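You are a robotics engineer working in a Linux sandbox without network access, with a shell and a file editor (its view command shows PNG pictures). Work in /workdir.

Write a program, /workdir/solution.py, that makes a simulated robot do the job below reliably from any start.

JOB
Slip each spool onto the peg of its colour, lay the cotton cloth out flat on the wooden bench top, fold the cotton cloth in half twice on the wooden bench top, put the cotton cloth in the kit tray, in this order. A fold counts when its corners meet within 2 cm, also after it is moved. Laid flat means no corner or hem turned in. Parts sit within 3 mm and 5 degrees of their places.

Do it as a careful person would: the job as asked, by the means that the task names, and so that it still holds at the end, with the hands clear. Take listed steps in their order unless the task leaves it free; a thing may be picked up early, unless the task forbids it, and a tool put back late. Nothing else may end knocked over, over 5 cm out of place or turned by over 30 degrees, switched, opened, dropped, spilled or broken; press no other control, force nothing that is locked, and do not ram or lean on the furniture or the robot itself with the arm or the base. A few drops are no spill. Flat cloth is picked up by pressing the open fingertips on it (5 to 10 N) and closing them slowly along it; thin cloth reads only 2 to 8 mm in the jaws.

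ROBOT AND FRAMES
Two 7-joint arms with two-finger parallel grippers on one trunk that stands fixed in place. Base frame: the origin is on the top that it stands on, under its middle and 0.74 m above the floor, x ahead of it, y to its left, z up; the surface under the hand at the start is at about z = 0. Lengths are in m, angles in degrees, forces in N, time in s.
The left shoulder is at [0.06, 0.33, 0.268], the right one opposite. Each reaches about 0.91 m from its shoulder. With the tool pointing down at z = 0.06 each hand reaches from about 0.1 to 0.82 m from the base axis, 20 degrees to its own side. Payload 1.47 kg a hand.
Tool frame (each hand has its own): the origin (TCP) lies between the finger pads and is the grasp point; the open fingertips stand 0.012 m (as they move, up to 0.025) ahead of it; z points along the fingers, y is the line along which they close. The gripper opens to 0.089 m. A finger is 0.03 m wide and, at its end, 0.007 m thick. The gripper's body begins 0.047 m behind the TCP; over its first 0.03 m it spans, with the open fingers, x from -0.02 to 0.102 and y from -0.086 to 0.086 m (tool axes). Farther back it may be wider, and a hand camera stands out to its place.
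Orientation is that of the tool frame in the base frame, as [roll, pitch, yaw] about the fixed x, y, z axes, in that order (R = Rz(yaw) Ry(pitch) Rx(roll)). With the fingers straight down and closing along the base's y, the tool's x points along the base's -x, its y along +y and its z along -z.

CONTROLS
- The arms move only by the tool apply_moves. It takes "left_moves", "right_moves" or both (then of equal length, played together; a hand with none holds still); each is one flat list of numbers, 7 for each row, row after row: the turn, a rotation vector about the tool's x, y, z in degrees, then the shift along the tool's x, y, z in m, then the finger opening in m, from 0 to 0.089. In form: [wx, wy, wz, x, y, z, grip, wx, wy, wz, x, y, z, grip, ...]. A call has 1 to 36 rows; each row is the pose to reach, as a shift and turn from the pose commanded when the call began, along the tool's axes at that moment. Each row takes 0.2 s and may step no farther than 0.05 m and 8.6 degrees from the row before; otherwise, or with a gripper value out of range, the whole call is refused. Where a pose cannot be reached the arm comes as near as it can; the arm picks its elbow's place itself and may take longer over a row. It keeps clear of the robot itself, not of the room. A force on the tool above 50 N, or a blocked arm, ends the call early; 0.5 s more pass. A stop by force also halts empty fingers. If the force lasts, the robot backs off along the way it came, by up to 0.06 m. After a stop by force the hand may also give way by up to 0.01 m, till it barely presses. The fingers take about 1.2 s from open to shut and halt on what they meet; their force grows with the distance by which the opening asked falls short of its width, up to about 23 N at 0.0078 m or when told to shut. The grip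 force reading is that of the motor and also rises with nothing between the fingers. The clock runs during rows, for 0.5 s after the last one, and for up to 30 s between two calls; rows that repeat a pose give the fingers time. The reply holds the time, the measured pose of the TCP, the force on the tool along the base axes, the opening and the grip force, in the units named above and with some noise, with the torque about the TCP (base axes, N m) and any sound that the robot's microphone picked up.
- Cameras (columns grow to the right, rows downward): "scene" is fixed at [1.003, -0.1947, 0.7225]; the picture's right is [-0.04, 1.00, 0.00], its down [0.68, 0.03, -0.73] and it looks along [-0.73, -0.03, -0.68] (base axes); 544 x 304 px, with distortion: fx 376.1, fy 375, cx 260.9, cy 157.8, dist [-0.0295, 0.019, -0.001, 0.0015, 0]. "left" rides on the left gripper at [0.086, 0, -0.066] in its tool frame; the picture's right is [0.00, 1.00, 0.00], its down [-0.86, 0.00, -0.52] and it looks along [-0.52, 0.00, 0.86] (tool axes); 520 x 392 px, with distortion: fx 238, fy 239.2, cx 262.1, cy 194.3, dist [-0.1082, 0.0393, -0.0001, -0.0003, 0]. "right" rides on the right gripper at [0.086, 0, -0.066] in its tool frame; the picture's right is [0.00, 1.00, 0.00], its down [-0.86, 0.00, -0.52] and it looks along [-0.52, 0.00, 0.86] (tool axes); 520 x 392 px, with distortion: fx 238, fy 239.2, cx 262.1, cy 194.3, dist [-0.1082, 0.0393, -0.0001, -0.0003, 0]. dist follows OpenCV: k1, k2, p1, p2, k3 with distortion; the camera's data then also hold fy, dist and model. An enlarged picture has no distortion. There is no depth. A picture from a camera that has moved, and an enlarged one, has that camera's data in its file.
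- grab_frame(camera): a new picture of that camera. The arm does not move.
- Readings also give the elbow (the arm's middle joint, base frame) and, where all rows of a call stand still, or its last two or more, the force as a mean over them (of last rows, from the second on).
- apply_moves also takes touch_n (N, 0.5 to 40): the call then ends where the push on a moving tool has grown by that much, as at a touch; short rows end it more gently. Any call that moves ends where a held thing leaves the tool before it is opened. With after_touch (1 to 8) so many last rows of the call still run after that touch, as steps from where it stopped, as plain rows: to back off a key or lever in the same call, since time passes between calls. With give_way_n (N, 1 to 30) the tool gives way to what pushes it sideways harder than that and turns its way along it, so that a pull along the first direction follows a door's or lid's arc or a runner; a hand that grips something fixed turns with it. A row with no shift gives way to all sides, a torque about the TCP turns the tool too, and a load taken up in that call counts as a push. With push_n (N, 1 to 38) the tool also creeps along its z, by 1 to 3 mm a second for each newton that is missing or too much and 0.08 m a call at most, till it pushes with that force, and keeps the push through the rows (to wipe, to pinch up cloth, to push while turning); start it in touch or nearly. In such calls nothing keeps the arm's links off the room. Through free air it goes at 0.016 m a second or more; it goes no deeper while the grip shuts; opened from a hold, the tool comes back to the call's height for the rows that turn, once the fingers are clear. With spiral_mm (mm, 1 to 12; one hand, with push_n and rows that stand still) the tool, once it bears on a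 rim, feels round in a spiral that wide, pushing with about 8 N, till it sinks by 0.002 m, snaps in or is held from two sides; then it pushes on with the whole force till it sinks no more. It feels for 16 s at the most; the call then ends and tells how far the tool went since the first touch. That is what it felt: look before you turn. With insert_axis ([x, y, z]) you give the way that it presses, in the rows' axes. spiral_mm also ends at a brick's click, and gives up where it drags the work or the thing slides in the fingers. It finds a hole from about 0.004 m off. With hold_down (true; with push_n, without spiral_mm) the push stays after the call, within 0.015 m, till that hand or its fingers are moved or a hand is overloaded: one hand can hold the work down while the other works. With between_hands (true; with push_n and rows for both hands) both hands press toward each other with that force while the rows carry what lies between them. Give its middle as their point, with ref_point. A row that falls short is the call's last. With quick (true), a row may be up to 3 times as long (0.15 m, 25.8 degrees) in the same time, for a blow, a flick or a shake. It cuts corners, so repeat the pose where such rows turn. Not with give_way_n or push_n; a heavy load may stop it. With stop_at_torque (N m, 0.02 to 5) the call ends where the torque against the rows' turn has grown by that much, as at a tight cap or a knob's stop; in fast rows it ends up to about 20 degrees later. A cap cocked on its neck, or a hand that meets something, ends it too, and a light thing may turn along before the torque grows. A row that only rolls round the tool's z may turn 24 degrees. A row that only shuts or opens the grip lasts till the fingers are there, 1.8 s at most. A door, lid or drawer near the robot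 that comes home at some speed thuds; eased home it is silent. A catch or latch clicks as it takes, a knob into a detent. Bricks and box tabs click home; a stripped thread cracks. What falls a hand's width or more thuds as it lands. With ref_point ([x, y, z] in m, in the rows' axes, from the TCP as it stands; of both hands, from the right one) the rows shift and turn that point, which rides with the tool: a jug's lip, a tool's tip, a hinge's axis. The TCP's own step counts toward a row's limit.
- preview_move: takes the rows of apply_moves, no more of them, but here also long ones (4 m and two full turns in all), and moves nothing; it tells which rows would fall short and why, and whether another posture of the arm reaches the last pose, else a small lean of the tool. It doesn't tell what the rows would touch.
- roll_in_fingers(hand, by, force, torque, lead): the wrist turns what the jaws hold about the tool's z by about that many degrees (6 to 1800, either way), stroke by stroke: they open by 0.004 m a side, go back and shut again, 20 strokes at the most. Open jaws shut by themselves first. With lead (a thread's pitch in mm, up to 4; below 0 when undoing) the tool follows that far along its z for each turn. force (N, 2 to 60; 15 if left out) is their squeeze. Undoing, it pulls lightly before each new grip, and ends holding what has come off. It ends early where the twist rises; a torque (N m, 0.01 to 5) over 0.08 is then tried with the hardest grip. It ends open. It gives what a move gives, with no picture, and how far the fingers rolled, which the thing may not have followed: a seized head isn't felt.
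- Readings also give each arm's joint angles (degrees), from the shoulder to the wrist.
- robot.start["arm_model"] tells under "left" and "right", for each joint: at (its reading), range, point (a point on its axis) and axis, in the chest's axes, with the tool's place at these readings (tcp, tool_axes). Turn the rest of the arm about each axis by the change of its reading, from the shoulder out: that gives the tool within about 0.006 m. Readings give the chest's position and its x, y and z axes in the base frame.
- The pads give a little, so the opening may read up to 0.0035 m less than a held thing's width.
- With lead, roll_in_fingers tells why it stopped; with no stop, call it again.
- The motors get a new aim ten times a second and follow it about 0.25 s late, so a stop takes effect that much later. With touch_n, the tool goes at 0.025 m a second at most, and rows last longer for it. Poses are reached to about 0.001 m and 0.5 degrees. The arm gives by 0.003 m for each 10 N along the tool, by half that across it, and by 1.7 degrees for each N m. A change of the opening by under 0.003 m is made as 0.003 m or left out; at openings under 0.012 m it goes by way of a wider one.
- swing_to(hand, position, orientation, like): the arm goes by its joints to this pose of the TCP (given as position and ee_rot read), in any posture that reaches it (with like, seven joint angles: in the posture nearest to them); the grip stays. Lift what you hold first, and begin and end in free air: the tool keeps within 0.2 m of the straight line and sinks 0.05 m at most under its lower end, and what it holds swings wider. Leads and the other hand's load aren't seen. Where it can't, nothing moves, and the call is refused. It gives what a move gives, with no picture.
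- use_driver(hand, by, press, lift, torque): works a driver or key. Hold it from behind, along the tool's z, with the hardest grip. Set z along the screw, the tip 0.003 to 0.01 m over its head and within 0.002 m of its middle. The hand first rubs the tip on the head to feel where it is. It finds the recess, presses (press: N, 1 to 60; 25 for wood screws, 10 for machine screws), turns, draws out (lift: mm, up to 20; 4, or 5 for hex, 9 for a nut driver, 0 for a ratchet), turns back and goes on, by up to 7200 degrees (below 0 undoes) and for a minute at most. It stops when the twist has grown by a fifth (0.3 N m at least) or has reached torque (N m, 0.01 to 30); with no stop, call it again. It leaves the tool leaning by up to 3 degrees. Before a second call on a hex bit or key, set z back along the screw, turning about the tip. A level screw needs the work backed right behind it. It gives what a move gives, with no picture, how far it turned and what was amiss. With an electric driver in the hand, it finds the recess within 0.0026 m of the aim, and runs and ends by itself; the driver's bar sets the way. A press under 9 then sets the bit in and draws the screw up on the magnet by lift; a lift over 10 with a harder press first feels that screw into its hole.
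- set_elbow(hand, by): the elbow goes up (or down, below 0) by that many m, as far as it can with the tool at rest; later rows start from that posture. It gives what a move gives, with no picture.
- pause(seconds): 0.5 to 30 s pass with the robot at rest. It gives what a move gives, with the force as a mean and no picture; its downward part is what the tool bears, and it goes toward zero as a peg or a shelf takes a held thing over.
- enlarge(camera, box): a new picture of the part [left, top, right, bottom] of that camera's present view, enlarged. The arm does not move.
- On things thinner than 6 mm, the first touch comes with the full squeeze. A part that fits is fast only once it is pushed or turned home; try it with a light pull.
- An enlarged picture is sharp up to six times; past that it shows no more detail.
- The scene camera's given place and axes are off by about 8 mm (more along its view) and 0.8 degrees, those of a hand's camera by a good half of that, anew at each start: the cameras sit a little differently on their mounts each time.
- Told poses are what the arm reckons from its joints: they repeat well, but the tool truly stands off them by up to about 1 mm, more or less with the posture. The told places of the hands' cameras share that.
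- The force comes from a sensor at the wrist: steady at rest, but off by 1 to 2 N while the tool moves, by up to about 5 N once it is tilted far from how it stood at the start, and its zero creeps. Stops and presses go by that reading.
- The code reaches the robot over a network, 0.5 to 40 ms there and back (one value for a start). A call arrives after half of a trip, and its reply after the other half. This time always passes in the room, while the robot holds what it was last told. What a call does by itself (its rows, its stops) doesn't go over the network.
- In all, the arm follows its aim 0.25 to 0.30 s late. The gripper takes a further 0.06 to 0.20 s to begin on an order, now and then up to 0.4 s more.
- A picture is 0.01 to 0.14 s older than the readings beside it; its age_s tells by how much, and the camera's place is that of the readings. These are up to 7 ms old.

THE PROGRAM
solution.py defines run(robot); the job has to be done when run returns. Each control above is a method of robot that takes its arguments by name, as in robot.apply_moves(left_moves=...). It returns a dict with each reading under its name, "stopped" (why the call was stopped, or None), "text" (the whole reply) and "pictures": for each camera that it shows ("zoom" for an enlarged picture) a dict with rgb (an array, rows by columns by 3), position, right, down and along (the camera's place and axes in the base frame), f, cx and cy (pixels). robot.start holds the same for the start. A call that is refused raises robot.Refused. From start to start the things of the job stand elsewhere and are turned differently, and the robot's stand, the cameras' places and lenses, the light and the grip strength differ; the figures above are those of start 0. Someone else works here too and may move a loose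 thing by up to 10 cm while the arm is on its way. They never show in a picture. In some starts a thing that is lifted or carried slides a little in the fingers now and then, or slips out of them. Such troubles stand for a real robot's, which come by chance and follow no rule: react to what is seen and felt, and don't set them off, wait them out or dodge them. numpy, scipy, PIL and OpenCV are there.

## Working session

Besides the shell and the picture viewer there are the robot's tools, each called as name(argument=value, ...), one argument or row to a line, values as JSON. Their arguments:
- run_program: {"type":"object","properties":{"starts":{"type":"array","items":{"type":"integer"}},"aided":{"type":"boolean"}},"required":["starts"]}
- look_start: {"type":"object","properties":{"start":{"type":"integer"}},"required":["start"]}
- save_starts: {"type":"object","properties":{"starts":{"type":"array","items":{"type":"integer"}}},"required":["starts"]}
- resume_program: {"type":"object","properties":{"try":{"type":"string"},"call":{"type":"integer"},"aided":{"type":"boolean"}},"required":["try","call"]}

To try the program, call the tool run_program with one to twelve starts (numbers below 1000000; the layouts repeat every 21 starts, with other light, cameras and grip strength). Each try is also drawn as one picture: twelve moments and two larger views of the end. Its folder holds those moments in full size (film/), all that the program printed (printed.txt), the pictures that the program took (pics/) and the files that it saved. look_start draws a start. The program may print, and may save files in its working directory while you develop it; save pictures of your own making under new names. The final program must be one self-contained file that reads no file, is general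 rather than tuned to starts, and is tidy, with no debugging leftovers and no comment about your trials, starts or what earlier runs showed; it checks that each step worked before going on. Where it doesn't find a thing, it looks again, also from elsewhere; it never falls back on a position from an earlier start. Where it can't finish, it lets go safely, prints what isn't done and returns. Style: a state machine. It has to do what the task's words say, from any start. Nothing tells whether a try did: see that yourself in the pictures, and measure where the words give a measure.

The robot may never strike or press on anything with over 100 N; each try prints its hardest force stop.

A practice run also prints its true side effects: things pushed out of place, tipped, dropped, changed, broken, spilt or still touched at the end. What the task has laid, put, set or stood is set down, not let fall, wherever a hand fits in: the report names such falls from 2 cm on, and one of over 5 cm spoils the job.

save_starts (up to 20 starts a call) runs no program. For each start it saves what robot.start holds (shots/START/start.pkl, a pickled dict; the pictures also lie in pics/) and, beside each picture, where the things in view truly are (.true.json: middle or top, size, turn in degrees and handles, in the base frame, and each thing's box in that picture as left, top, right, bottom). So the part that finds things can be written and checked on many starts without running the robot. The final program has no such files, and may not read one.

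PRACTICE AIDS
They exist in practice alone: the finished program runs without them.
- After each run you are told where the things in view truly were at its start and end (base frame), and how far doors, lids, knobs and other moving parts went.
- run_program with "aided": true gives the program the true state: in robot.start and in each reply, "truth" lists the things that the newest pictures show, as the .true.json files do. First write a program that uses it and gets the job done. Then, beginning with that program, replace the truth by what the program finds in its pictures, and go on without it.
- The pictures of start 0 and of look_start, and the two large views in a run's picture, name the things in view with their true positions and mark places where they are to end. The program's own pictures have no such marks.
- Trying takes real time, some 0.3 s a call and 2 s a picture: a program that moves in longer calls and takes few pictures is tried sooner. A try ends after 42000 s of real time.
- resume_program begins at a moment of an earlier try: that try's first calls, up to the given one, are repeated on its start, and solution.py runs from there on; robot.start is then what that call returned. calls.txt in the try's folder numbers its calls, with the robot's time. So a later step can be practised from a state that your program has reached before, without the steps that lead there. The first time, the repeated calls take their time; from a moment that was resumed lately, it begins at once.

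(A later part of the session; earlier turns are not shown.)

```bash
cd /workdir
mkdir -p src; cat > src/a_arms.py <<'E'
"""Spools onto their pegs; cloth laid flat, folded twice and put in the kit tray."""
import cv2
import numpy as np
from scipy import ndimage, optimize
from scipy.spatial.transform import Rotation

HANDS = ('left', 'right')
SIDE = {'left': 1, 'right': -1}
OTHER = {'left': 'right', 'right': 'left'}
OPEN = 0.089
DOWN = np.diag([-1.0, 1.0, -1.0])


# ---------------------------------------------------------------- small geometry

def unit(v):
    v = np.asarray(v, float)
    return v / max(np.linalg.norm(v), 1e-12)


def perp(v):
    return np.array([-v[1], v[0]])


def bearing(v):
    return float(np.degrees(np.arctan2(v[1], v[0])))


def towards(angle):
    return np.array([np.cos(np.radians(angle)), np.sin(np.radians(angle))])


def wrap(angle):
    return (angle + 180.0) % 360.0 - 180.0


def dist(a, b):
    return float(np.linalg.norm(np.asarray(a) - np.asarray(b)))


def turn_between(a, b):
    return float(np.degrees(np.arccos(np.clip((np.trace(a.T @ b) - 1) / 2, -1, 1))))


def tool_axes(yaw, lean_x=0.0, lean_y=0.0):
    """Fingers down, the hand camera looking towards `yaw`; then the fingers lean towards x and y."""
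    lean, turn = Rotation.from_rotvec([[lean_y, -lean_x, 0], [0, 0, yaw]], degrees=True).as_matrix()
    return lean @ turn @ DOWN


class Trouble(Exception):
    """A step did not go as planned; the state machine looks again and decides anew."""


# ---------------------------------------------------------------- the arms

class Arm:
    """Kinematics of one arm, and its shape as a set of balls."""
    RADII = np.array([.065, .065, .07, .055, .055, .055, .065, .06, .05, .05, .05, .055, .05,
                      .05, .05, .045, .025, .028, .018, .028, .028, .018, .018])
    HAND = slice(13, None)

    def __init__(self, hand, model, chest):
        self.hand = hand
        self.at = np.array(model['at'])
        self.low, self.high = np.array(model['range']).T
        self.axis = np.array([unit(a) for a in model['axis']])
        self.point = np.array(model['point']) + chest
        self.tcp = np.array(model['tcp']) + chest
        self.tool = Rotation.from_matrix(np.array(model['tool_axes']).T).as_matrix()
        self.base = self.point[0, :2]

    def forward(self, q):
        turns = Rotation.from_rotvec(self.axis * (q - self.at)[:, None], degrees=True).as_matrix()
        rot, shift, points, axes = np.eye(3), np.zeros(3), [], []
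        for turn, axis, point in zip(turns, self.axis, self.point):
            points.append(rot @ point + shift)
            axes.append(rot @ axis)
            shift = shift + rot @ (point - turn @ point)
            rot = rot @ turn
        return np.array(points), np.array(axes), rot @ self.tcp + shift, rot @ self.tool

    def inverse(self, q, position, rot, steps=8):
        """The joints that reach the pose with the least motion from q, or None."""
        q = np.array(q, float)
        for _ in range(steps):
            points, axes, here, now = self.forward(q)
            error = np.r_[position - here, 0.3 * Rotation.from_matrix(rot @ now.T).as_rotvec()]
            if np.linalg.norm(error) < 5e-4:
                return q if np.all((q > self.low + 1) & (q < self.high - 1)) else None
            jac = np.vstack([np.cross(axes, position - points).T, 0.3 * axes.T])
            step = np.degrees(jac.T @ np.linalg.solve(jac @ jac.T + 1e-5 * np.eye(6), error))
            q += step * min(1.0, 20 / np.abs(step).max())
        return None

    def balls(self, q, grip):
        points, axes, tcp, rot = self.forward(q)
        shoulder, upper, elbow, wrist = points[0], points[2], points[3], points[4]
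        bend = wrist + axes[4] * ((elbow - wrist) @ axes[4])
        top = tcp + rot[:, 2] * ((wrist - tcp) @ rot[:, 2])
        links = [shoulder * [1, 1, 0.2], shoulder * [1, 1, 0.6], shoulder,
                 0.67 * shoulder + 0.33 * upper, 0.33 * shoulder + 0.67 * upper, upper, elbow, bend,
                 0.75 * bend + 0.25 * wrist, 0.5 * (bend + wrist), 0.25 * bend + 0.75 * wrist, wrist, top]
        half = grip / 2
        hand = np.array([[0, 0, -.19], [0, 0, -.135], [0, 0, -.085], [-.045, 0, -.12], [.093, 0, -.073],
                         [.06, 0, -.105], [0, half + .018, -.04], [0, -half - .018, -.04],
                         [0, half, .005], [0, -half, .005]])
        return np.vstack([links, tcp + hand @ rot.T])

    def azimuth(self, position):
        return bearing(position[:2] - self.base)

    def ease(self, pose):
        """Leans the tool as far as needed to keep the arm neither folded up nor stretched out."""
        pose = pose.copy()
        for _ in range(30):
            along = tool_axes(*pose[3:6])[:, 2]
            top = pose[:3] - 0.247 * along - self.point[0]
            out = unit(top[:2])
            wrist = np.array([np.linalg.norm(top[:2]), top[2]]) - 0.076 * unit([-along[2], along[:2] @ out])
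            span = np.linalg.norm(wrist)
            opening = np.arccos(np.clip((span ** 2 - 0.0347) / (0.5954 * span), -1, 1))
            back = np.degrees(np.arctan2(wrist[1], wrist[0]) + opening) - 79.8
            if span > 0.632:
                pose[4:6] += 2 * out
            elif back > 33 or span < 0.146:
                pose[4:6] -= 2 * out
            else:
                break
        return pose


class Rig:
    """Moves the two arms through waypoints, after playing each path through on the arm model.

    A pose is [x, y, z, yaw, lean_x, lean_y, opening]. A waypoint is a dict of what changes:
    p (place), z, by (shift), yaw, lean, grip; rows and step slow it down; ease lets the tool lean.
    """
    REAR_LIMIT = -0.175
    POLE = np.array([[0.0, 0.0, z, r] for z, r in [(.04, .06), (.1, .06)] + [(z, .03) for z in np.arange(.15, .9, .04)]])

    def __init__(self, robot):
        self.robot = robot
        self.now = robot.start
        chest = np.array(self.now['chest position'])
        self.arm = {h: Arm(h, self.now['arm_model'][h], chest) for h in HANDS}
        self.grip = {h: min(self.width(h), OPEN) for h in HANDS}

    def call(self, control, **arguments):
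        try:
            reply = getattr(self.robot, control)(**arguments)
        except self.robot.Refused as refusal:
            raise Trouble(f'{control} was refused: {refusal}')
        if 'left_position' in reply:
            self.now = reply
        return reply

    def position(self, hand):
        return np.array(self.now[hand + '_position'], float)

    def axes(self, hand):
        return Rotation.from_euler('xyz', self.now[hand + '_ee_rot'], degrees=True).as_matrix()

    def joints(self, hand):
        return np.array(self.now[hand + '_joint angles'], float)

    def force(self, hand):
        return np.array(self.now[hand + '_force'], float)

    def width(self, hand):
        return self.now[hand + '_width']

    def squeeze(self, hand):
        return self.now[hand + '_gripper_force']

    def pose(self, hand):
        rot = self.axes(hand)
        lean = unit(rot[:2, 2]) * np.degrees(np.arccos(np.clip(-rot[2, 2], -1, 1)))
        upright = DOWN @ tool_axes(0, *lean).T @ rot @ DOWN
        return np.array([*self.position(hand), bearing(upright[:, 0]), *lean, self.grip[hand]])

    def state(self):
        return {h: (self.pose(h), self.joints(h)) for h in HANDS}

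    def _next_pose(self, hand, pose, q, way):
        arm, goal = self.arm[hand], pose.copy()
        goal[:3] = np.add(way.get('p', goal[:3]), way.get('by', 0.0))
        goal[2] = way.get('z', goal[2])
        goal[4:6] = way.get('lean', goal[4:6])
        goal[6] = way.get('grip', goal[6])
        if 'yaw' in way:
            middle = pose[3] + wrap(arm.azimuth(goal) - arm.azimuth(pose)) - SIDE[hand] * q[6]
            goal[3] = middle + wrap(way['yaw'] - middle)
        return arm.ease(goal) if way.get('ease') else goal

    def gap(self, balls):
        """How far the arms are from each other, from the pole and from the wall behind them."""
        radii = Arm.RADII
        gaps = [(np.linalg.norm(balls['left'][:, None] - balls['right'], axis=2) - radii[:, None] - radii).min()]
        for own in balls.values():
            gaps.append((own[:, 0] - radii).min() - self.REAR_LIMIT)
            gaps.append((np.linalg.norm(own[:, None] - self.POLE[:, :3], axis=2) - radii[:, None] - self.POLE[:, 3]).min())
            gaps.append((np.linalg.norm(own[Arm.HAND, None] - own[:3], axis=2) - radii[Arm.HAND, None] - radii[:3]).min() + 0.015)
        return min(gaps)

    def plan(self, ways, state=None, step=0.047, turn=7.7):
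        """Rows for the hands and the state after them, or None if the path cannot be followed safely."""
        state = dict(state or self.state())
        ways = {h: [w] if isinstance(w, dict) else w for h, w in ways.items()}
        balls = {h: self.arm[h].balls(state[h][1], state[h][0][6]) for h in HANDS}
        least = min(0.0, self.gap(balls) - 0.004)
        rows = {h: [] for h in ways}
        for index in range(max(map(len, ways.values()))):
            legs, count = {}, 1
            for hand, own in ways.items():
                way = own[index] if index < len(own) else {}
                pose, q = state[hand]
                change = self._next_pose(hand, pose, q, way) - pose
                swept = 10 * turn_between(*(tool_axes(*(pose + t * change)[3:6]) for t in (0.45, 0.55)))
                count = max(count, way.get('rows', 1), int(np.ceil(swept / turn)),
                            int(np.ceil(np.linalg.norm(change[:3]) / way.get('step', step))))
                legs[hand] = pose, change
            for k in range(1, count + 1):
                for hand, (pose, change) in legs.items():
                    row = pose + change * k / count
                    rows[hand].append(row)
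                    if k % 2 == 0 or k == count:
                        q = self.arm[hand].inverse(state[hand][1], row[:3], tool_axes(*row[3:6]))
                        if q is None:
                            return None
                        state[hand] = row, q
                        balls[hand] = self.arm[hand].balls(q, row[6])
                if (k % 2 == 0 or k == count) and self.gap(balls) < least:
                    return None
        return rows, state

    def can(self, *stages, state=None):
        """The state after these stages of waypoints, or None."""
        for ways in stages:
            planned = self.plan(ways, state)
            if planned is None:
                return None
            state = planned[1]
        return state

    def move(self, ways, **options):
        """Follows the waypoints. Returns why the motion was stopped, or None."""
        planned = self.plan(ways)
        if planned is None:
            raise Trouble('no safe path')
        rows = planned[0]
        for first in range(0, len(next(iter(rows.values()))), 36):
            moves = {}
            for hand, own in rows.items():
                rot, here, flat = self.axes(hand), self.position(hand), []
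                for row in own[first:first + 36]:
                    flat += [*Rotation.from_matrix(rot.T @ tool_axes(*row[3:6])).as_rotvec(degrees=True),
                             *(rot.T @ (row[:3] - here)), np.clip(row[6], 0, OPEN)]
                moves[hand + '_moves'] = [round(float(x), 5) for x in flat]
            stopped = self.call('apply_moves', **moves, **options)['stopped']
            for hand in rows:
                asked = moves[hand + '_moves'][-1]
                self.grip[hand] = min(self.width(hand), OPEN) if stopped and asked > 0.01 else asked
            if stopped:
                return stopped
            if 'push_n' not in options:
                for hand, own in rows.items():
                    if dist(self.position(hand), own[first:first + 36][-1][:3]) > 0.015:
                        return 'the arm fell short'
        return None

    def go(self, ways, **options):
        stopped = self.move(ways, **options)
        if stopped:
            raise Trouble(stopped)

    def posture(self, hand, pose, flip=0):
        """Joints for the pose with the elbow up; flip (+1 or -1) turns the wrist over, for places near the shoulder."""
        arm = self.arm[hand]
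        azimuth = arm.azimuth(pose)
        roll = SIDE[hand] * wrap(pose[3] - azimuth - 180 * (flip == 0))
        if flip:
            seed = [-SIDE[hand] * azimuth + 35 * flip, -15, -30 * flip, 140, 150 * flip, -55, wrap(roll + 45 * flip)]
        else:
            seed = [-SIDE[hand] * azimuth, -15, 0, 125, 0, 65, roll]
        return arm.inverse(seed, pose[:3], tool_axes(*pose[3:6]), steps=40)

    def swing(self, hand, pose, q):
        orientation = Rotation.from_matrix(tool_axes(*pose[3:6])).as_euler('xyz', degrees=True)
        reply = self.call('swing_to', hand=hand, position=pose[:3].tolist(), orientation=orientation.tolist(), like=q.tolist())
        if reply['stopped']:
            raise Trouble(reply['stopped'])
E
cat > dev/hooks.py <<'E'

# ---- development hooks (not part of the final program)
import os, pickle, time
START = int(os.getcwd().split('start')[-1].split('_')[0])
_LOG = open('log.txt', 'w')
def log(*a): print(*a, file=_LOG, flush=True)
print_ = print
class Dev: n = 0; truth = None; t0 = time.time(); tag = ''
def tcloth():
    for t in Dev.truth or []:
        if 'cloth' in t['name']: return t
def tcorners(): return np.array(tcloth()['own_corners'])
def show(tag=''):
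    c = tcloth()
    log('TRUE', tag, 'call', Dev.n, c and (c['own_corners'], c['lies_open'], c['top_z']))
_call = Rig.call
def _logged(self, control, **kw):
    if Dev.n == 0: Dev.truth = self.robot.start.get('truth')
    r = _call(self, control, **kw)
    Dev.n += 1
    if r.get('truth'): Dev.truth = r['truth']
    if r.get('pictures'):
        for name, pic in r['pictures'].items():
            pickle.dump(dict(pic=pic, cam=kw.get('camera'), truth=Dev.truth, r={k: v for k, v in self.now.items() if k not in ('pictures', 'truth', 'text', 'arm_model')}), open(f"k{Dev.n:03d}_{Dev.tag}_{name[0]}{kw.get('camera')}.pkl", 'wb'))
    elif 'left_position' in r:
        opt = ' '.join(f'{k}={v}' for k, v in kw.items() if k not in ('left_moves', 'right_moves', 'like', 'position', 'orientation', 'hand'))
        for h in HANDS:
            if h + '_moves' in kw or kw.get('hand') == h:
                log(f"  [{Dev.n}] t={r['time_s']} {h[0]} p={self.position(h).round(4).tolist()} o={[round(x) for x in self.pose(h)[3:6]]} F={r[h+'_force']} w={self.width(h)} gf={self.squeeze(h)} j={[round(x) for x in self.joints(h)]} {opt} {'STOP '+r['stopped'][11:90] if r['stopped'] else ''}")
    return r
Rig.call = _logged
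E
cat > dev/e5.py <<'E'
def frame(g,cam,tag): Dev.tag=tag; return g.call('grab_frame',camera=cam)['pictures'][cam]
def zoom(g,cam,box,tag): Dev.tag=tag; return g.call('enlarge',camera=cam,box=box)['pictures']['zoom']
def pick_yaw(g,h,q,yaw):
    mid=g.arm[h].azimuth(q)+180
    return yaw if abs(wrap(yaw-mid))<=90 else yaw+180
def pinch(g, spots, op, force=6):
    g.go({h:[dict(p=[*q,0.10],yaw=pick_yaw(g,h,q,y),grip=op,lean=(0,0),ease=True),dict(z=0.04,lean=(0,0)),dict(z=0.029)] for h,(q,y) in spots.items()})
    g.move({h:[dict(rows=3),dict(grip=0.0)] for h in spots},push_n=force)
    for k in range(3):
        weak=[h for h in spots if g.squeeze(h)<11]
        if not weak: break
        log('weak',weak); g.move({h:[dict(grip=0.009),dict(grip=0.0)] for h in weak})
def lay(g, yc, x0, yaws, op):
    g.go({h:[dict(z=0.10,ease=True),dict(p=[0.45,yc+SIDE[h]*0.125,0.30],lean=(0,0),ease=True),dict(p=[x0,yc+SIDE[h]*0.13,0.385],yaw=yaws[h],lean=(30,0),ease=True)] for h in HANDS})
    g.move({'left':dict(by=[0,0.06,0])},touch_n=1.2)
    w=g.position('left')[1]-g.position('right')[1]; log('span',w,g.force('left'),g.force('right')); show('taut')
    w-=0.006
    g.go({h:[dict(p=[x0-0.02,yc+SIDE[h]*w/2,0.34],ease=True),dict(p=[0.285,yc+SIDE[h]*w/2,0.055],lean=(0,0),step=0.04,ease=True),dict(p=[0.265,yc+SIDE[h]*w/2,0.031],lean=(0,0))] for h in HANDS})
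    show('down'); log('hands',g.position('left'),g.position('right'))
    g.go({h:[dict(grip=op),dict(z=0.10,ease=True),dict(p=[0.36,yc+SIDE[h]*0.2,0.22],lean=(0,0),ease=True)] for h in HANDS})
    show('laid')
def view(g,tag):
    g.go({'left':dict(p=[0.38,0.3,0.3],lean=(0,0),yaw=180),'right':dict(p=[0.38,-0.09,0.40],yaw=180,lean=(16,0),ease=True,grip=OPEN)})
    zoom(g,'right',[110,10,410,236],tag)
VAR=[('bis',.04,.025,0),('bis',.04,.035,0),('bis',.06,.04,0),('bis',.03,.03,0),
     ('perp',.04,.008,.02),('perp',.04,.018,.02),('perp',.04,.03,.02),('perp',.06,.012,.02),('perp',.06,.025,.025),('perp',.03,.022,.02),
     ('par',.04,.02,.012),('par',.04,.02,.03)]
def run(robot):
    g = Rig(robot)
    for h in HANDS:
        P=np.array([0.40,0.3*SIDE[h],0.33,180,0,0,OPEN]); g.swing(h,P,g.posture(h,P))
    for i,(x,y,z,yaw,l) in enumerate([(0.42,0.3,0.40,180,(14,0)),(0.40,0.24,0.30,250,(5,15)),(0.44,0.36,0.30,110,(0,-15))]):
        g.go({h:dict(p=[x,y*SIDE[h],z],yaw=180+(yaw-180)*SIDE[h],lean=(l[0],l[1]*SIDE[h]),ease=True) for h in HANDS})
        for h in HANDS: frame(g,h,'survey')
    c = tcorners(); m = np.array(tcloth()['centre'])
    kind,op,a,b=VAR[(START//21)%12]; log('VAR',kind,op,a,b)
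    try:
        for h,k in (('right',2),('left',3)):
            u=unit((m-c[k])[:2]); q=c[k][:2]+u*0.032
            if h=='left': g.go({h:dict(p=[0.35,0.0,0.22],lean=(0,0),yaw=120)})
            pinch(g,{h:(q,bearing(u))},0.05)
            if h=='right': g.go({h:dict(by=[0.02,-0.01,0.03])})
        yc=-0.07
        lay(g,yc,0.60,{'left':135,'right':225},0.04)
        for rep in range(4):
            view(g,'laid')
            g.go({'right':dict(p=[0.45,-0.25,0.25],lean=(0,0)),'left':dict(p=[0.45,0.15,0.25])})
            for attempt in range(2):
                c=tcorners(); far=np.argsort(-c[:,0])[:2]; far=far[np.argsort(-c[far,1])]
                e=unit((c[far[0]]-c[far[1]])[:2]); n=perp(e); n*=-np.sign(n[0])
                sp={}
                for h,k in zip(HANDS,far):
                    inw=-e*SIDE[h]; u=unit(n+inw)
                    if attempt: sp[h]=(c[k][:2]+u*0.04,bearing(u))
                    elif kind=='bis': sp[h]=(c[k][:2]+u*a,bearing(u))
                    elif kind=='perp': sp[h]=(c[k][:2]+n*a+inw*b,bearing(inw))
                    else: sp[h]=(c[k][:2]+n*a+inw*b,bearing(n))
                pinch(g,sp,0.05 if attempt else op)
                w0=[g.width(h) for h in HANDS]
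                st=g.move({h:dict(z=0.07) for h in HANDS})
                c2=tcorners()
                log('PINCH',kind,op,a,b,'att',attempt,'w0',w0,'w',[g.width(h) for h in HANDS],'gf',[g.squeeze(h) for h in HANDS],'rel',[((c2[k]-g.position(h))*1000).round().tolist() for h,k in zip(HANDS,far)])
                if all(g.width(h)>0.0008 for h in HANDS): break
                g.move({h:[dict(z=0.031),dict(grip=0.04),dict(z=0.1)] for h in HANDS})
            else: break
            yaws={h:g.pose(h)[3] for h in HANDS}
            lay(g,yc,0.60,yaws,0.04)
        view(g,'laid')
    except Trouble as e: log('TROUBLE',e)
    log('real',time.time()-Dev.t0)
E
cat src/a_arms.py dev/hooks.py dev/e5.py > solution.py
cat > dev/fake.py <<'E'
# kinematic stand-in for the robot, to catch planning errors offline
import pickle,numpy as np,json,glob,os,sys
from scipy.spatial.transform import Rotation
class Fake:
    class Refused(Exception): pass
    def __init__(s,n,ns):
        s.start=pickle.load(open(f'/workdir/shots/{n}/start.pkl','rb')); s.ns=ns
        s.start['truth']=json.load(open(f'/workdir/shots/{n}/pics/000_scene.true.json'))['things']
        s.r=dict(s.start); s.r['pictures']={}
        s.arm={h:ns['Arm'](h,s.start['arm_model'][h],np.array(s.start['chest position'])) for h in ('left','right')}
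    def _set(s,h,p,R,q):
        s.r[h+'_position']=list(p); s.r[h+'_ee_rot']=list(Rotation.from_matrix(R).as_euler('xyz',degrees=True)); s.r[h+'_joint angles']=list(q)
    def swing_to(s,hand,position,orientation,like):
        s._set(hand,position,Rotation.from_euler('xyz',orientation,degrees=True).as_matrix(),like); s.r['time_s']+=3.5; return dict(s.r)
    def apply_moves(s,left_moves=None,right_moves=None,**o):
        for h,m in (('left',left_moves),('right',right_moves)):
            if m is None: continue
            m=np.array(m).reshape(-1,7); p0=np.array(s.r[h+'_position']); R0=Rotation.from_euler('xyz',s.r[h+'_ee_rot'],degrees=True).as_matrix(); q=np.array(s.r[h+'_joint angles'])
            pp,Rp=p0,R0
            for row in m:
                p=p0+R0@row[3:6]; R=R0@Rotation.from_rotvec(row[:3],degrees=True).as_matrix()
                assert np.linalg.norm(p-pp)<=0.05 and s.ns['turn_between'](R,Rp)<=8.6,('row too long',np.linalg.norm(p-pp),s.ns['turn_between'](R,Rp))
                q2=s.arm[h].inverse(q,p,R,30); q=q if q2 is None else q2; pp,Rp=p,R
            s._set(h,p,R,q); s.r[h+'_width']=max(m[-1,6],0.002); s.r[h+'_gripper_force']=22 if m[-1,6]==0 else 0
        s.r['time_s']=round(s.r['time_s']+0.5+0.2*len(m),1); return dict(s.r)
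    def pause(s,seconds): return dict(s.r)
    def grab_frame(s,camera): return dict(stopped=None,pictures={camera:s.start['pictures'][camera]})
    def enlarge(s,camera,box): return dict(stopped=None,pictures={'zoom':s.start['pictures'][camera]})
def load(n,path='/workdir/solution.py'):
    os.makedirs(f'/tmp/start{n}',exist_ok=True); os.chdir(f'/tmp/start{n}')
    ns={}; exec(compile(open(path).read(),path,'exec'),ns); return ns
E
python3 - <<'E'
import sys,time; sys.path.insert(0,'/workdir/dev')
from fake import *
ns=load(20); f=Fake(20,ns)
t=time.time()
import traceback
src=ns['lay']
def lay(g,*a):
    src(g,*a)
    for x in f.start['truth']:
        if 'cloth' in x['name']: x['own_corners']=[[.57,.09,0],[.57,-.23,0],[.25,-.23,0],[.25,.09,0]]
ns['lay']=lay
ns['run'](f); print(time.time()-t)
print(''.join(l[:150]+'\n' if len(l)>150 else l for l in open('log.txt').readlines()[:40]), open('log.txt').readlines()[-2:])
E
```

```text
Traceback (most recent call last):
  File "<stdin>", line 12, in <module>
  File "/workdir/solution.py", line 363, in run
    if h=='left': g.go({h:dict(p=[0.35,0.0,0.22],lean=(0,0),yaw=120)})
                  ~~~~^^^^^^^^^^^^^^^^^^^^^^^^^^^^^^^^^^^^^^^^^^^^^^^^
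  File "/workdir/solution.py", line 273, in go
    stopped = self.move(ways, **options)
  File "/workdir/solution.py", line 260, in move
    stopped = self.call('apply_moves', **moves, **options)['stopped']
              ~~~~~~~~~^^^^^^^^^^^^^^^^^^^^^^^^^^^^^^^^^^^
  File "/workdir/solution.py", line 311, in _logged
    r = _call(self, control, **kw)
  File "/workdir/solution.py", line 151, in call
    reply = getattr(self.robot, control)(**arguments)
  File "/workdir/dev/fake.py", line 25, in apply_moves
    s.r['time_s']=round(s.r['time_s']+0.5+0.2*len(m),1); return dict(s.r)
                                              ~~~^^^
TypeError: object of type 'NoneType' has no len()
```

```bash
cd /workdir; ls; ls src dev runs
```

```text
dev
pics
runs
shots
solution.py
src
start0
dev:
e1.py
e2.py
e3.py
e4.py
e5.py
fake.py
geo.py
hooks.py
kin.py
lay.py
lib0.py
m1.png
m2.png
mont.py
sheet.py
v.png
x.py

runs:
002_start1
004_start2
005_start1
005_start2
005_start8
006_start2
006_start8
007_start1
007_start12
007_start19
007_start2
007_start4
007_start8
008_start1
008_start11
008_start12
008_start14
008_start18
008_start2
008_start20
008_start3
008_start4
008_start5
008_start8
008_start9
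009_start2
009_start3

src:
a_arms.py
```

```bash
cd /workdir; cat src/a_arms.py
```

```text
"""Spools onto their pegs; cloth laid flat, folded twice and put in the kit tray."""
import cv2
import numpy as np
from scipy import ndimage, optimize
from scipy.spatial.transform import Rotation

HANDS = ('left', 'right')
SIDE = {'left': 1, 'right': -1}
OTHER = {'left': 'right', 'right': 'left'}
OPEN = 0.089
DOWN = np.diag([-1.0, 1.0, -1.0])


# ---------------------------------------------------------------- small geometry

def unit(v):
    v = np.asarray(v, float)
    return v / max(np.linalg.norm(v), 1e-12)


def perp(v):
    return np.array([-v[1], v[0]])


def bearing(v):
    return float(np.degrees(np.arctan2(v[1], v[0])))


def towards(angle):
    return np.array([np.cos(np.radians(angle)), np.sin(np.radians(angle))])


def wrap(angle):
    return (angle + 180.0) % 360.0 - 180.0


def dist(a, b):
    return float(np.linalg.norm(np.asarray(a) - np.asarray(b)))


def turn_between(a, b):
    return float(np.degrees(np.arccos(np.clip((np.trace(a.T @ b) - 1) / 2, -1, 1))))


def tool_axes(yaw, lean_x=0.0, lean_y=0.0):
    """Fingers down, the hand camera looking towards `yaw`; then the fingers lean towards x and y."""
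    lean, turn = Rotation.from_rotvec([[lean_y, -lean_x, 0], [0, 0, yaw]], degrees=True).as_matrix()
    return lean @ turn @ DOWN


class Trouble(Exception):
    """A step did not go as planned; the state machine looks again and decides anew."""


# ---------------------------------------------------------------- the arms

class Arm:
    """Kinematics of one arm, and its shape as a set of balls."""
    RADII = np.array([.065, .065, .07, .055, .055, .055, .065, .06, .05, .05, .05, .055, .05,
                      .05, .05, .045, .025, .028, .018, .028, .028, .018, .018])
    HAND = slice(13, None)

    def __init__(self, hand, model, chest):
        self.hand = hand
        self.at = np.array(model['at'])
        self.low, self.high = np.array(model['range']).T
        self.axis = np.array([unit(a) for a in model['axis']])
        self.point = np.array(model['point']) + chest
        self.tcp = np.array(model['tcp']) + chest
        self.tool = Rotation.from_matrix(np.array(model['tool_axes']).T).as_matrix()
        self.base = self.point[0, :2]

    def forward(self, q):
        turns = Rotation.from_rotvec(self.axis * (q - self.at)[:, None], degrees=True).as_matrix()
        rot, shift, points, axes = np.eye(3), np.zeros(3), [], []
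        for turn, axis, point in zip(turns, self.axis, self.point):
            points.append(rot @ point + shift)
            axes.append(rot @ axis)
            shift = shift + rot @ (point - turn @ point)
            rot = rot @ turn
        return np.array(points), np.array(axes), rot @ self.tcp + shift, rot @ self.tool

    def inverse(self, q, position, rot, steps=8):
        """The joints that reach the pose with the least motion from q, or None."""
        q = np.array(q, float)
        for _ in range(steps):
            points, axes, here, now = self.forward(q)
            error = np.r_[position - here, 0.3 * Rotation.from_matrix(rot @ now.T).as_rotvec()]
            if np.linalg.norm(error) < 5e-4:
                return q if np.all((q > self.low + 1) & (q < self.high - 1)) else None
            jac = np.vstack([np.cross(axes, position - points).T, 0.3 * axes.T])
            step = np.degrees(jac.T @ np.linalg.solve(jac @ jac.T + 1e-5 * np.eye(6), error))
            q += step * min(1.0, 20 / np.abs(step).max())
        return None

    def balls(self, q, grip):
        points, axes, tcp, rot = self.forward(q)
        shoulder, upper, elbow, wrist = points[0], points[2], points[3], points[4]
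        bend = wrist + axes[4] * ((elbow - wrist) @ axes[4])
        top = tcp + rot[:, 2] * ((wrist - tcp) @ rot[:, 2])
        links = [shoulder * [1, 1, 0.2], shoulder * [1, 1, 0.6], shoulder,
                 0.67 * shoulder + 0.33 * upper, 0.33 * shoulder + 0.67 * upper, upper, elbow, bend,
                 0.75 * bend + 0.25 * wrist, 0.5 * (bend + wrist), 0.25 * bend + 0.75 * wrist, wrist, top]
        half = grip / 2
        hand = np.array([[0, 0, -.19], [0, 0, -.135], [0, 0, -.085], [-.045, 0, -.12], [.093, 0, -.073],
                         [.06, 0, -.105], [0, half + .018, -.04], [0, -half - .018, -.04],
                         [0, half, .005], [0, -half, .005]])
        return np.vstack([links, tcp + hand @ rot.T])

    def azimuth(self, position):
        return bearing(position[:2] - self.base)

    def ease(self, pose):
        """Leans the tool as far as needed to keep the arm neither folded up nor stretched out."""
        pose = pose.copy()
        for _ in range(30):
            along = tool_axes(*pose[3:6])[:, 2]
            top = pose[:3] - 0.247 * along - self.point[0]
            out = unit(top[:2])
            wrist = np.array([np.linalg.norm(top[:2]), top[2]]) - 0.076 * unit([-along[2], along[:2] @ out])
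            span = np.linalg.norm(wrist)
            opening = np.arccos(np.clip((span ** 2 - 0.0347) / (0.5954 * span), -1, 1))
            back = np.degrees(np.arctan2(wrist[1], wrist[0]) + opening) - 79.8
            if span > 0.632:
                pose[4:6] += 2 * out
            elif back > 33 or span < 0.146:
                pose[4:6] -= 2 * out
            else:
                break
        return pose


class Rig:
    """Moves the two arms through waypoints, after playing each path through on the arm model.

    A pose is [x, y, z, yaw, lean_x, lean_y, opening]. A waypoint is a dict of what changes:
    p (place), z, by (shift), yaw, lean, grip; rows and step slow it down; ease lets the tool lean.
    """
    REAR_LIMIT = -0.175
    POLE = np.array([[0.0, 0.0, z, r] for z, r in [(.04, .06), (.1, .06)] + [(z, .03) for z in np.arange(.15, .9, .04)]])

    def __init__(self, robot):
        self.robot = robot
        self.now = robot.start
        chest = np.array(self.now['chest position'])
        self.arm = {h: Arm(h, self.now['arm_model'][h], chest) for h in HANDS}
        self.grip = {h: min(self.width(h), OPEN) for h in HANDS}

    def call(self, control, **arguments):
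        try:
            reply = getattr(self.robot, control)(**arguments)
        except self.robot.Refused as refusal:
            raise Trouble(f'{control} was refused: {refusal}')
        if 'left_position' in reply:
            self.now = reply
        return reply

    def position(self, hand):
        return np.array(self.now[hand + '_position'], float)

    def axes(self, hand):
        return Rotation.from_euler('xyz', self.now[hand + '_ee_rot'], degrees=True).as_matrix()

    def joints(self, hand):
        return np.array(self.now[hand + '_joint angles'], float)

    def force(self, hand):
        return np.array(self.now[hand + '_force'], float)

    def width(self, hand):
        return self.now[hand + '_width']

    def squeeze(self, hand):
        return self.now[hand + '_gripper_force']

    def pose(self, hand):
        rot = self.axes(hand)
        lean = unit(rot[:2, 2]) * np.degrees(np.arccos(np.clip(-rot[2, 2], -1, 1)))
        upright = DOWN @ tool_axes(0, *lean).T @ rot @ DOWN
        return np.array([*self.position(hand), bearing(upright[:, 0]), *lean, self.grip[hand]])

    def state(self):
        return {h: (self.pose(h), self.joints(h)) for h in HANDS}

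    def _next_pose(self, hand, pose, q, way):
        arm, goal = self.arm[hand], pose.copy()
        goal[:3] = np.add(way.get('p', goal[:3]), way.get('by', 0.0))
        goal[2] = way.get('z', goal[2])
        goal[4:6] = way.get('lean', goal[4:6])
        goal[6] = way.get('grip', goal[6])
        if 'yaw' in way:
            middle = pose[3] + wrap(arm.azimuth(goal) - arm.azimuth(pose)) - SIDE[hand] * q[6]
            goal[3] = middle + wrap(way['yaw'] - middle)
        return arm.ease(goal) if way.get('ease') else goal

    def gap(self, balls):
        """How far the arms are from each other, from the pole and from the wall behind them."""
        radii = Arm.RADII
        gaps = [(np.linalg.norm(balls['left'][:, None] - balls['right'], axis=2) - radii[:, None] - radii).min()]
        for own in balls.values():
            gaps.append((own[:, 0] - radii).min() - self.REAR_LIMIT)
            gaps.append((np.linalg.norm(own[:, None] - self.POLE[:, :3], axis=2) - radii[:, None] - self.POLE[:, 3]).min())
            gaps.append((np.linalg.norm(own[Arm.HAND, None] - own[:3], axis=2) - radii[Arm.HAND, None] - radii[:3]).min() + 0.015)
        return min(gaps)

    def plan(self, ways, state=None, step=0.047, turn=7.7):
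        """Rows for the hands and the state after them, or None if the path cannot be followed safely."""
        state = dict(state or self.state())
        ways = {h: [w] if isinstance(w, dict) else w for h, w in ways.items()}
        balls = {h: self.arm[h].balls(state[h][1], state[h][0][6]) for h in HANDS}
        least = min(0.0, self.gap(balls) - 0.004)
        rows = {h: [] for h in ways}
        for index in range(max(map(len, ways.values()))):
            legs, count = {}, 1
            for hand, own in ways.items():
                way = own[index] if index < len(own) else {}
                pose, q = state[hand]
                change = self._next_pose(hand, pose, q, way) - pose
                swept = 10 * turn_between(*(tool_axes(*(pose + t * change)[3:6]) for t in (0.45, 0.55)))
                count = max(count, way.get('rows', 1), int(np.ceil(swept / turn)),
                            int(np.ceil(np.linalg.norm(change[:3]) / way.get('step', step))))
                legs[hand] = pose, change
            for k in range(1, count + 1):
                for hand, (pose, change) in legs.items():
                    row = pose + change * k / count
                    rows[hand].append(row)
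                    if k % 2 == 0 or k == count:
                        q = self.arm[hand].inverse(state[hand][1], row[:3], tool_axes(*row[3:6]))
                        if q is None:
                            return None
                        state[hand] = row, q
                        balls[hand] = self.arm[hand].balls(q, row[6])
                if (k % 2 == 0 or k == count) and self.gap(balls) < least:
                    return None
        return rows, state

    def can(self, *stages, state=None):
        """The state after these stages of waypoints, or None."""
        for ways in stages:
            planned = self.plan(ways, state)
            if planned is None:
                return None
            state = planned[1]
        return state

    def move(self, ways, **options):
        """Follows the waypoints. Returns why the motion was stopped, or None."""
        planned = self.plan(ways)
        if planned is None:
            raise Trouble('no safe path')
        rows = planned[0]
        for first in range(0, len(next(iter(rows.values()))), 36):
            moves = {}
            for hand, own in rows.items():
                rot, here, flat = self.axes(hand), self.position(hand), []
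                for row in own[first:first + 36]:
                    flat += [*Rotation.from_matrix(rot.T @ tool_axes(*row[3:6])).as_rotvec(degrees=True),
                             *(rot.T @ (row[:3] - here)), np.clip(row[6], 0, OPEN)]
                moves[hand + '_moves'] = [round(float(x), 5) for x in flat]
            stopped = self.call('apply_moves', **moves, **options)['stopped']
            for hand in rows:
                asked = moves[hand + '_moves'][-1]
                self.grip[hand] = min(self.width(hand), OPEN) if stopped and asked > 0.01 else asked
            if stopped:
                return stopped
            if 'push_n' not in options:
                for hand, own in rows.items():
                    if dist(self.position(hand), own[first:first + 36][-1][:3]) > 0.015:
                        return 'the arm fell short'
        return None

    def go(self, ways, **options):
        stopped = self.move(ways, **options)
        if stopped:
            raise Trouble(stopped)

    def posture(self, hand, pose, flip=0):
        """Joints for the pose with the elbow up; flip (+1 or -1) turns the wrist over, for places near the shoulder."""
        arm = self.arm[hand]
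        azimuth = arm.azimuth(pose)
        roll = SIDE[hand] * wrap(pose[3] - azimuth - 180 * (flip == 0))
        if flip:
            seed = [-SIDE[hand] * azimuth + 35 * flip, -15, -30 * flip, 140, 150 * flip, -55, wrap(roll + 45 * flip)]
        else:
            seed = [-SIDE[hand] * azimuth, -15, 0, 125, 0, 65, roll]
        return arm.inverse(seed, pose[:3], tool_axes(*pose[3:6]), steps=40)

    def swing(self, hand, pose, q):
        orientation = Rotation.from_matrix(tool_axes(*pose[3:6])).as_euler('xyz', degrees=True)
        reply = self.call('swing_to', hand=hand, position=pose[:3].tolist(), orientation=orientation.tolist(), like=q.tolist())
        if reply['stopped']:
            raise Trouble(reply['stopped'])
```

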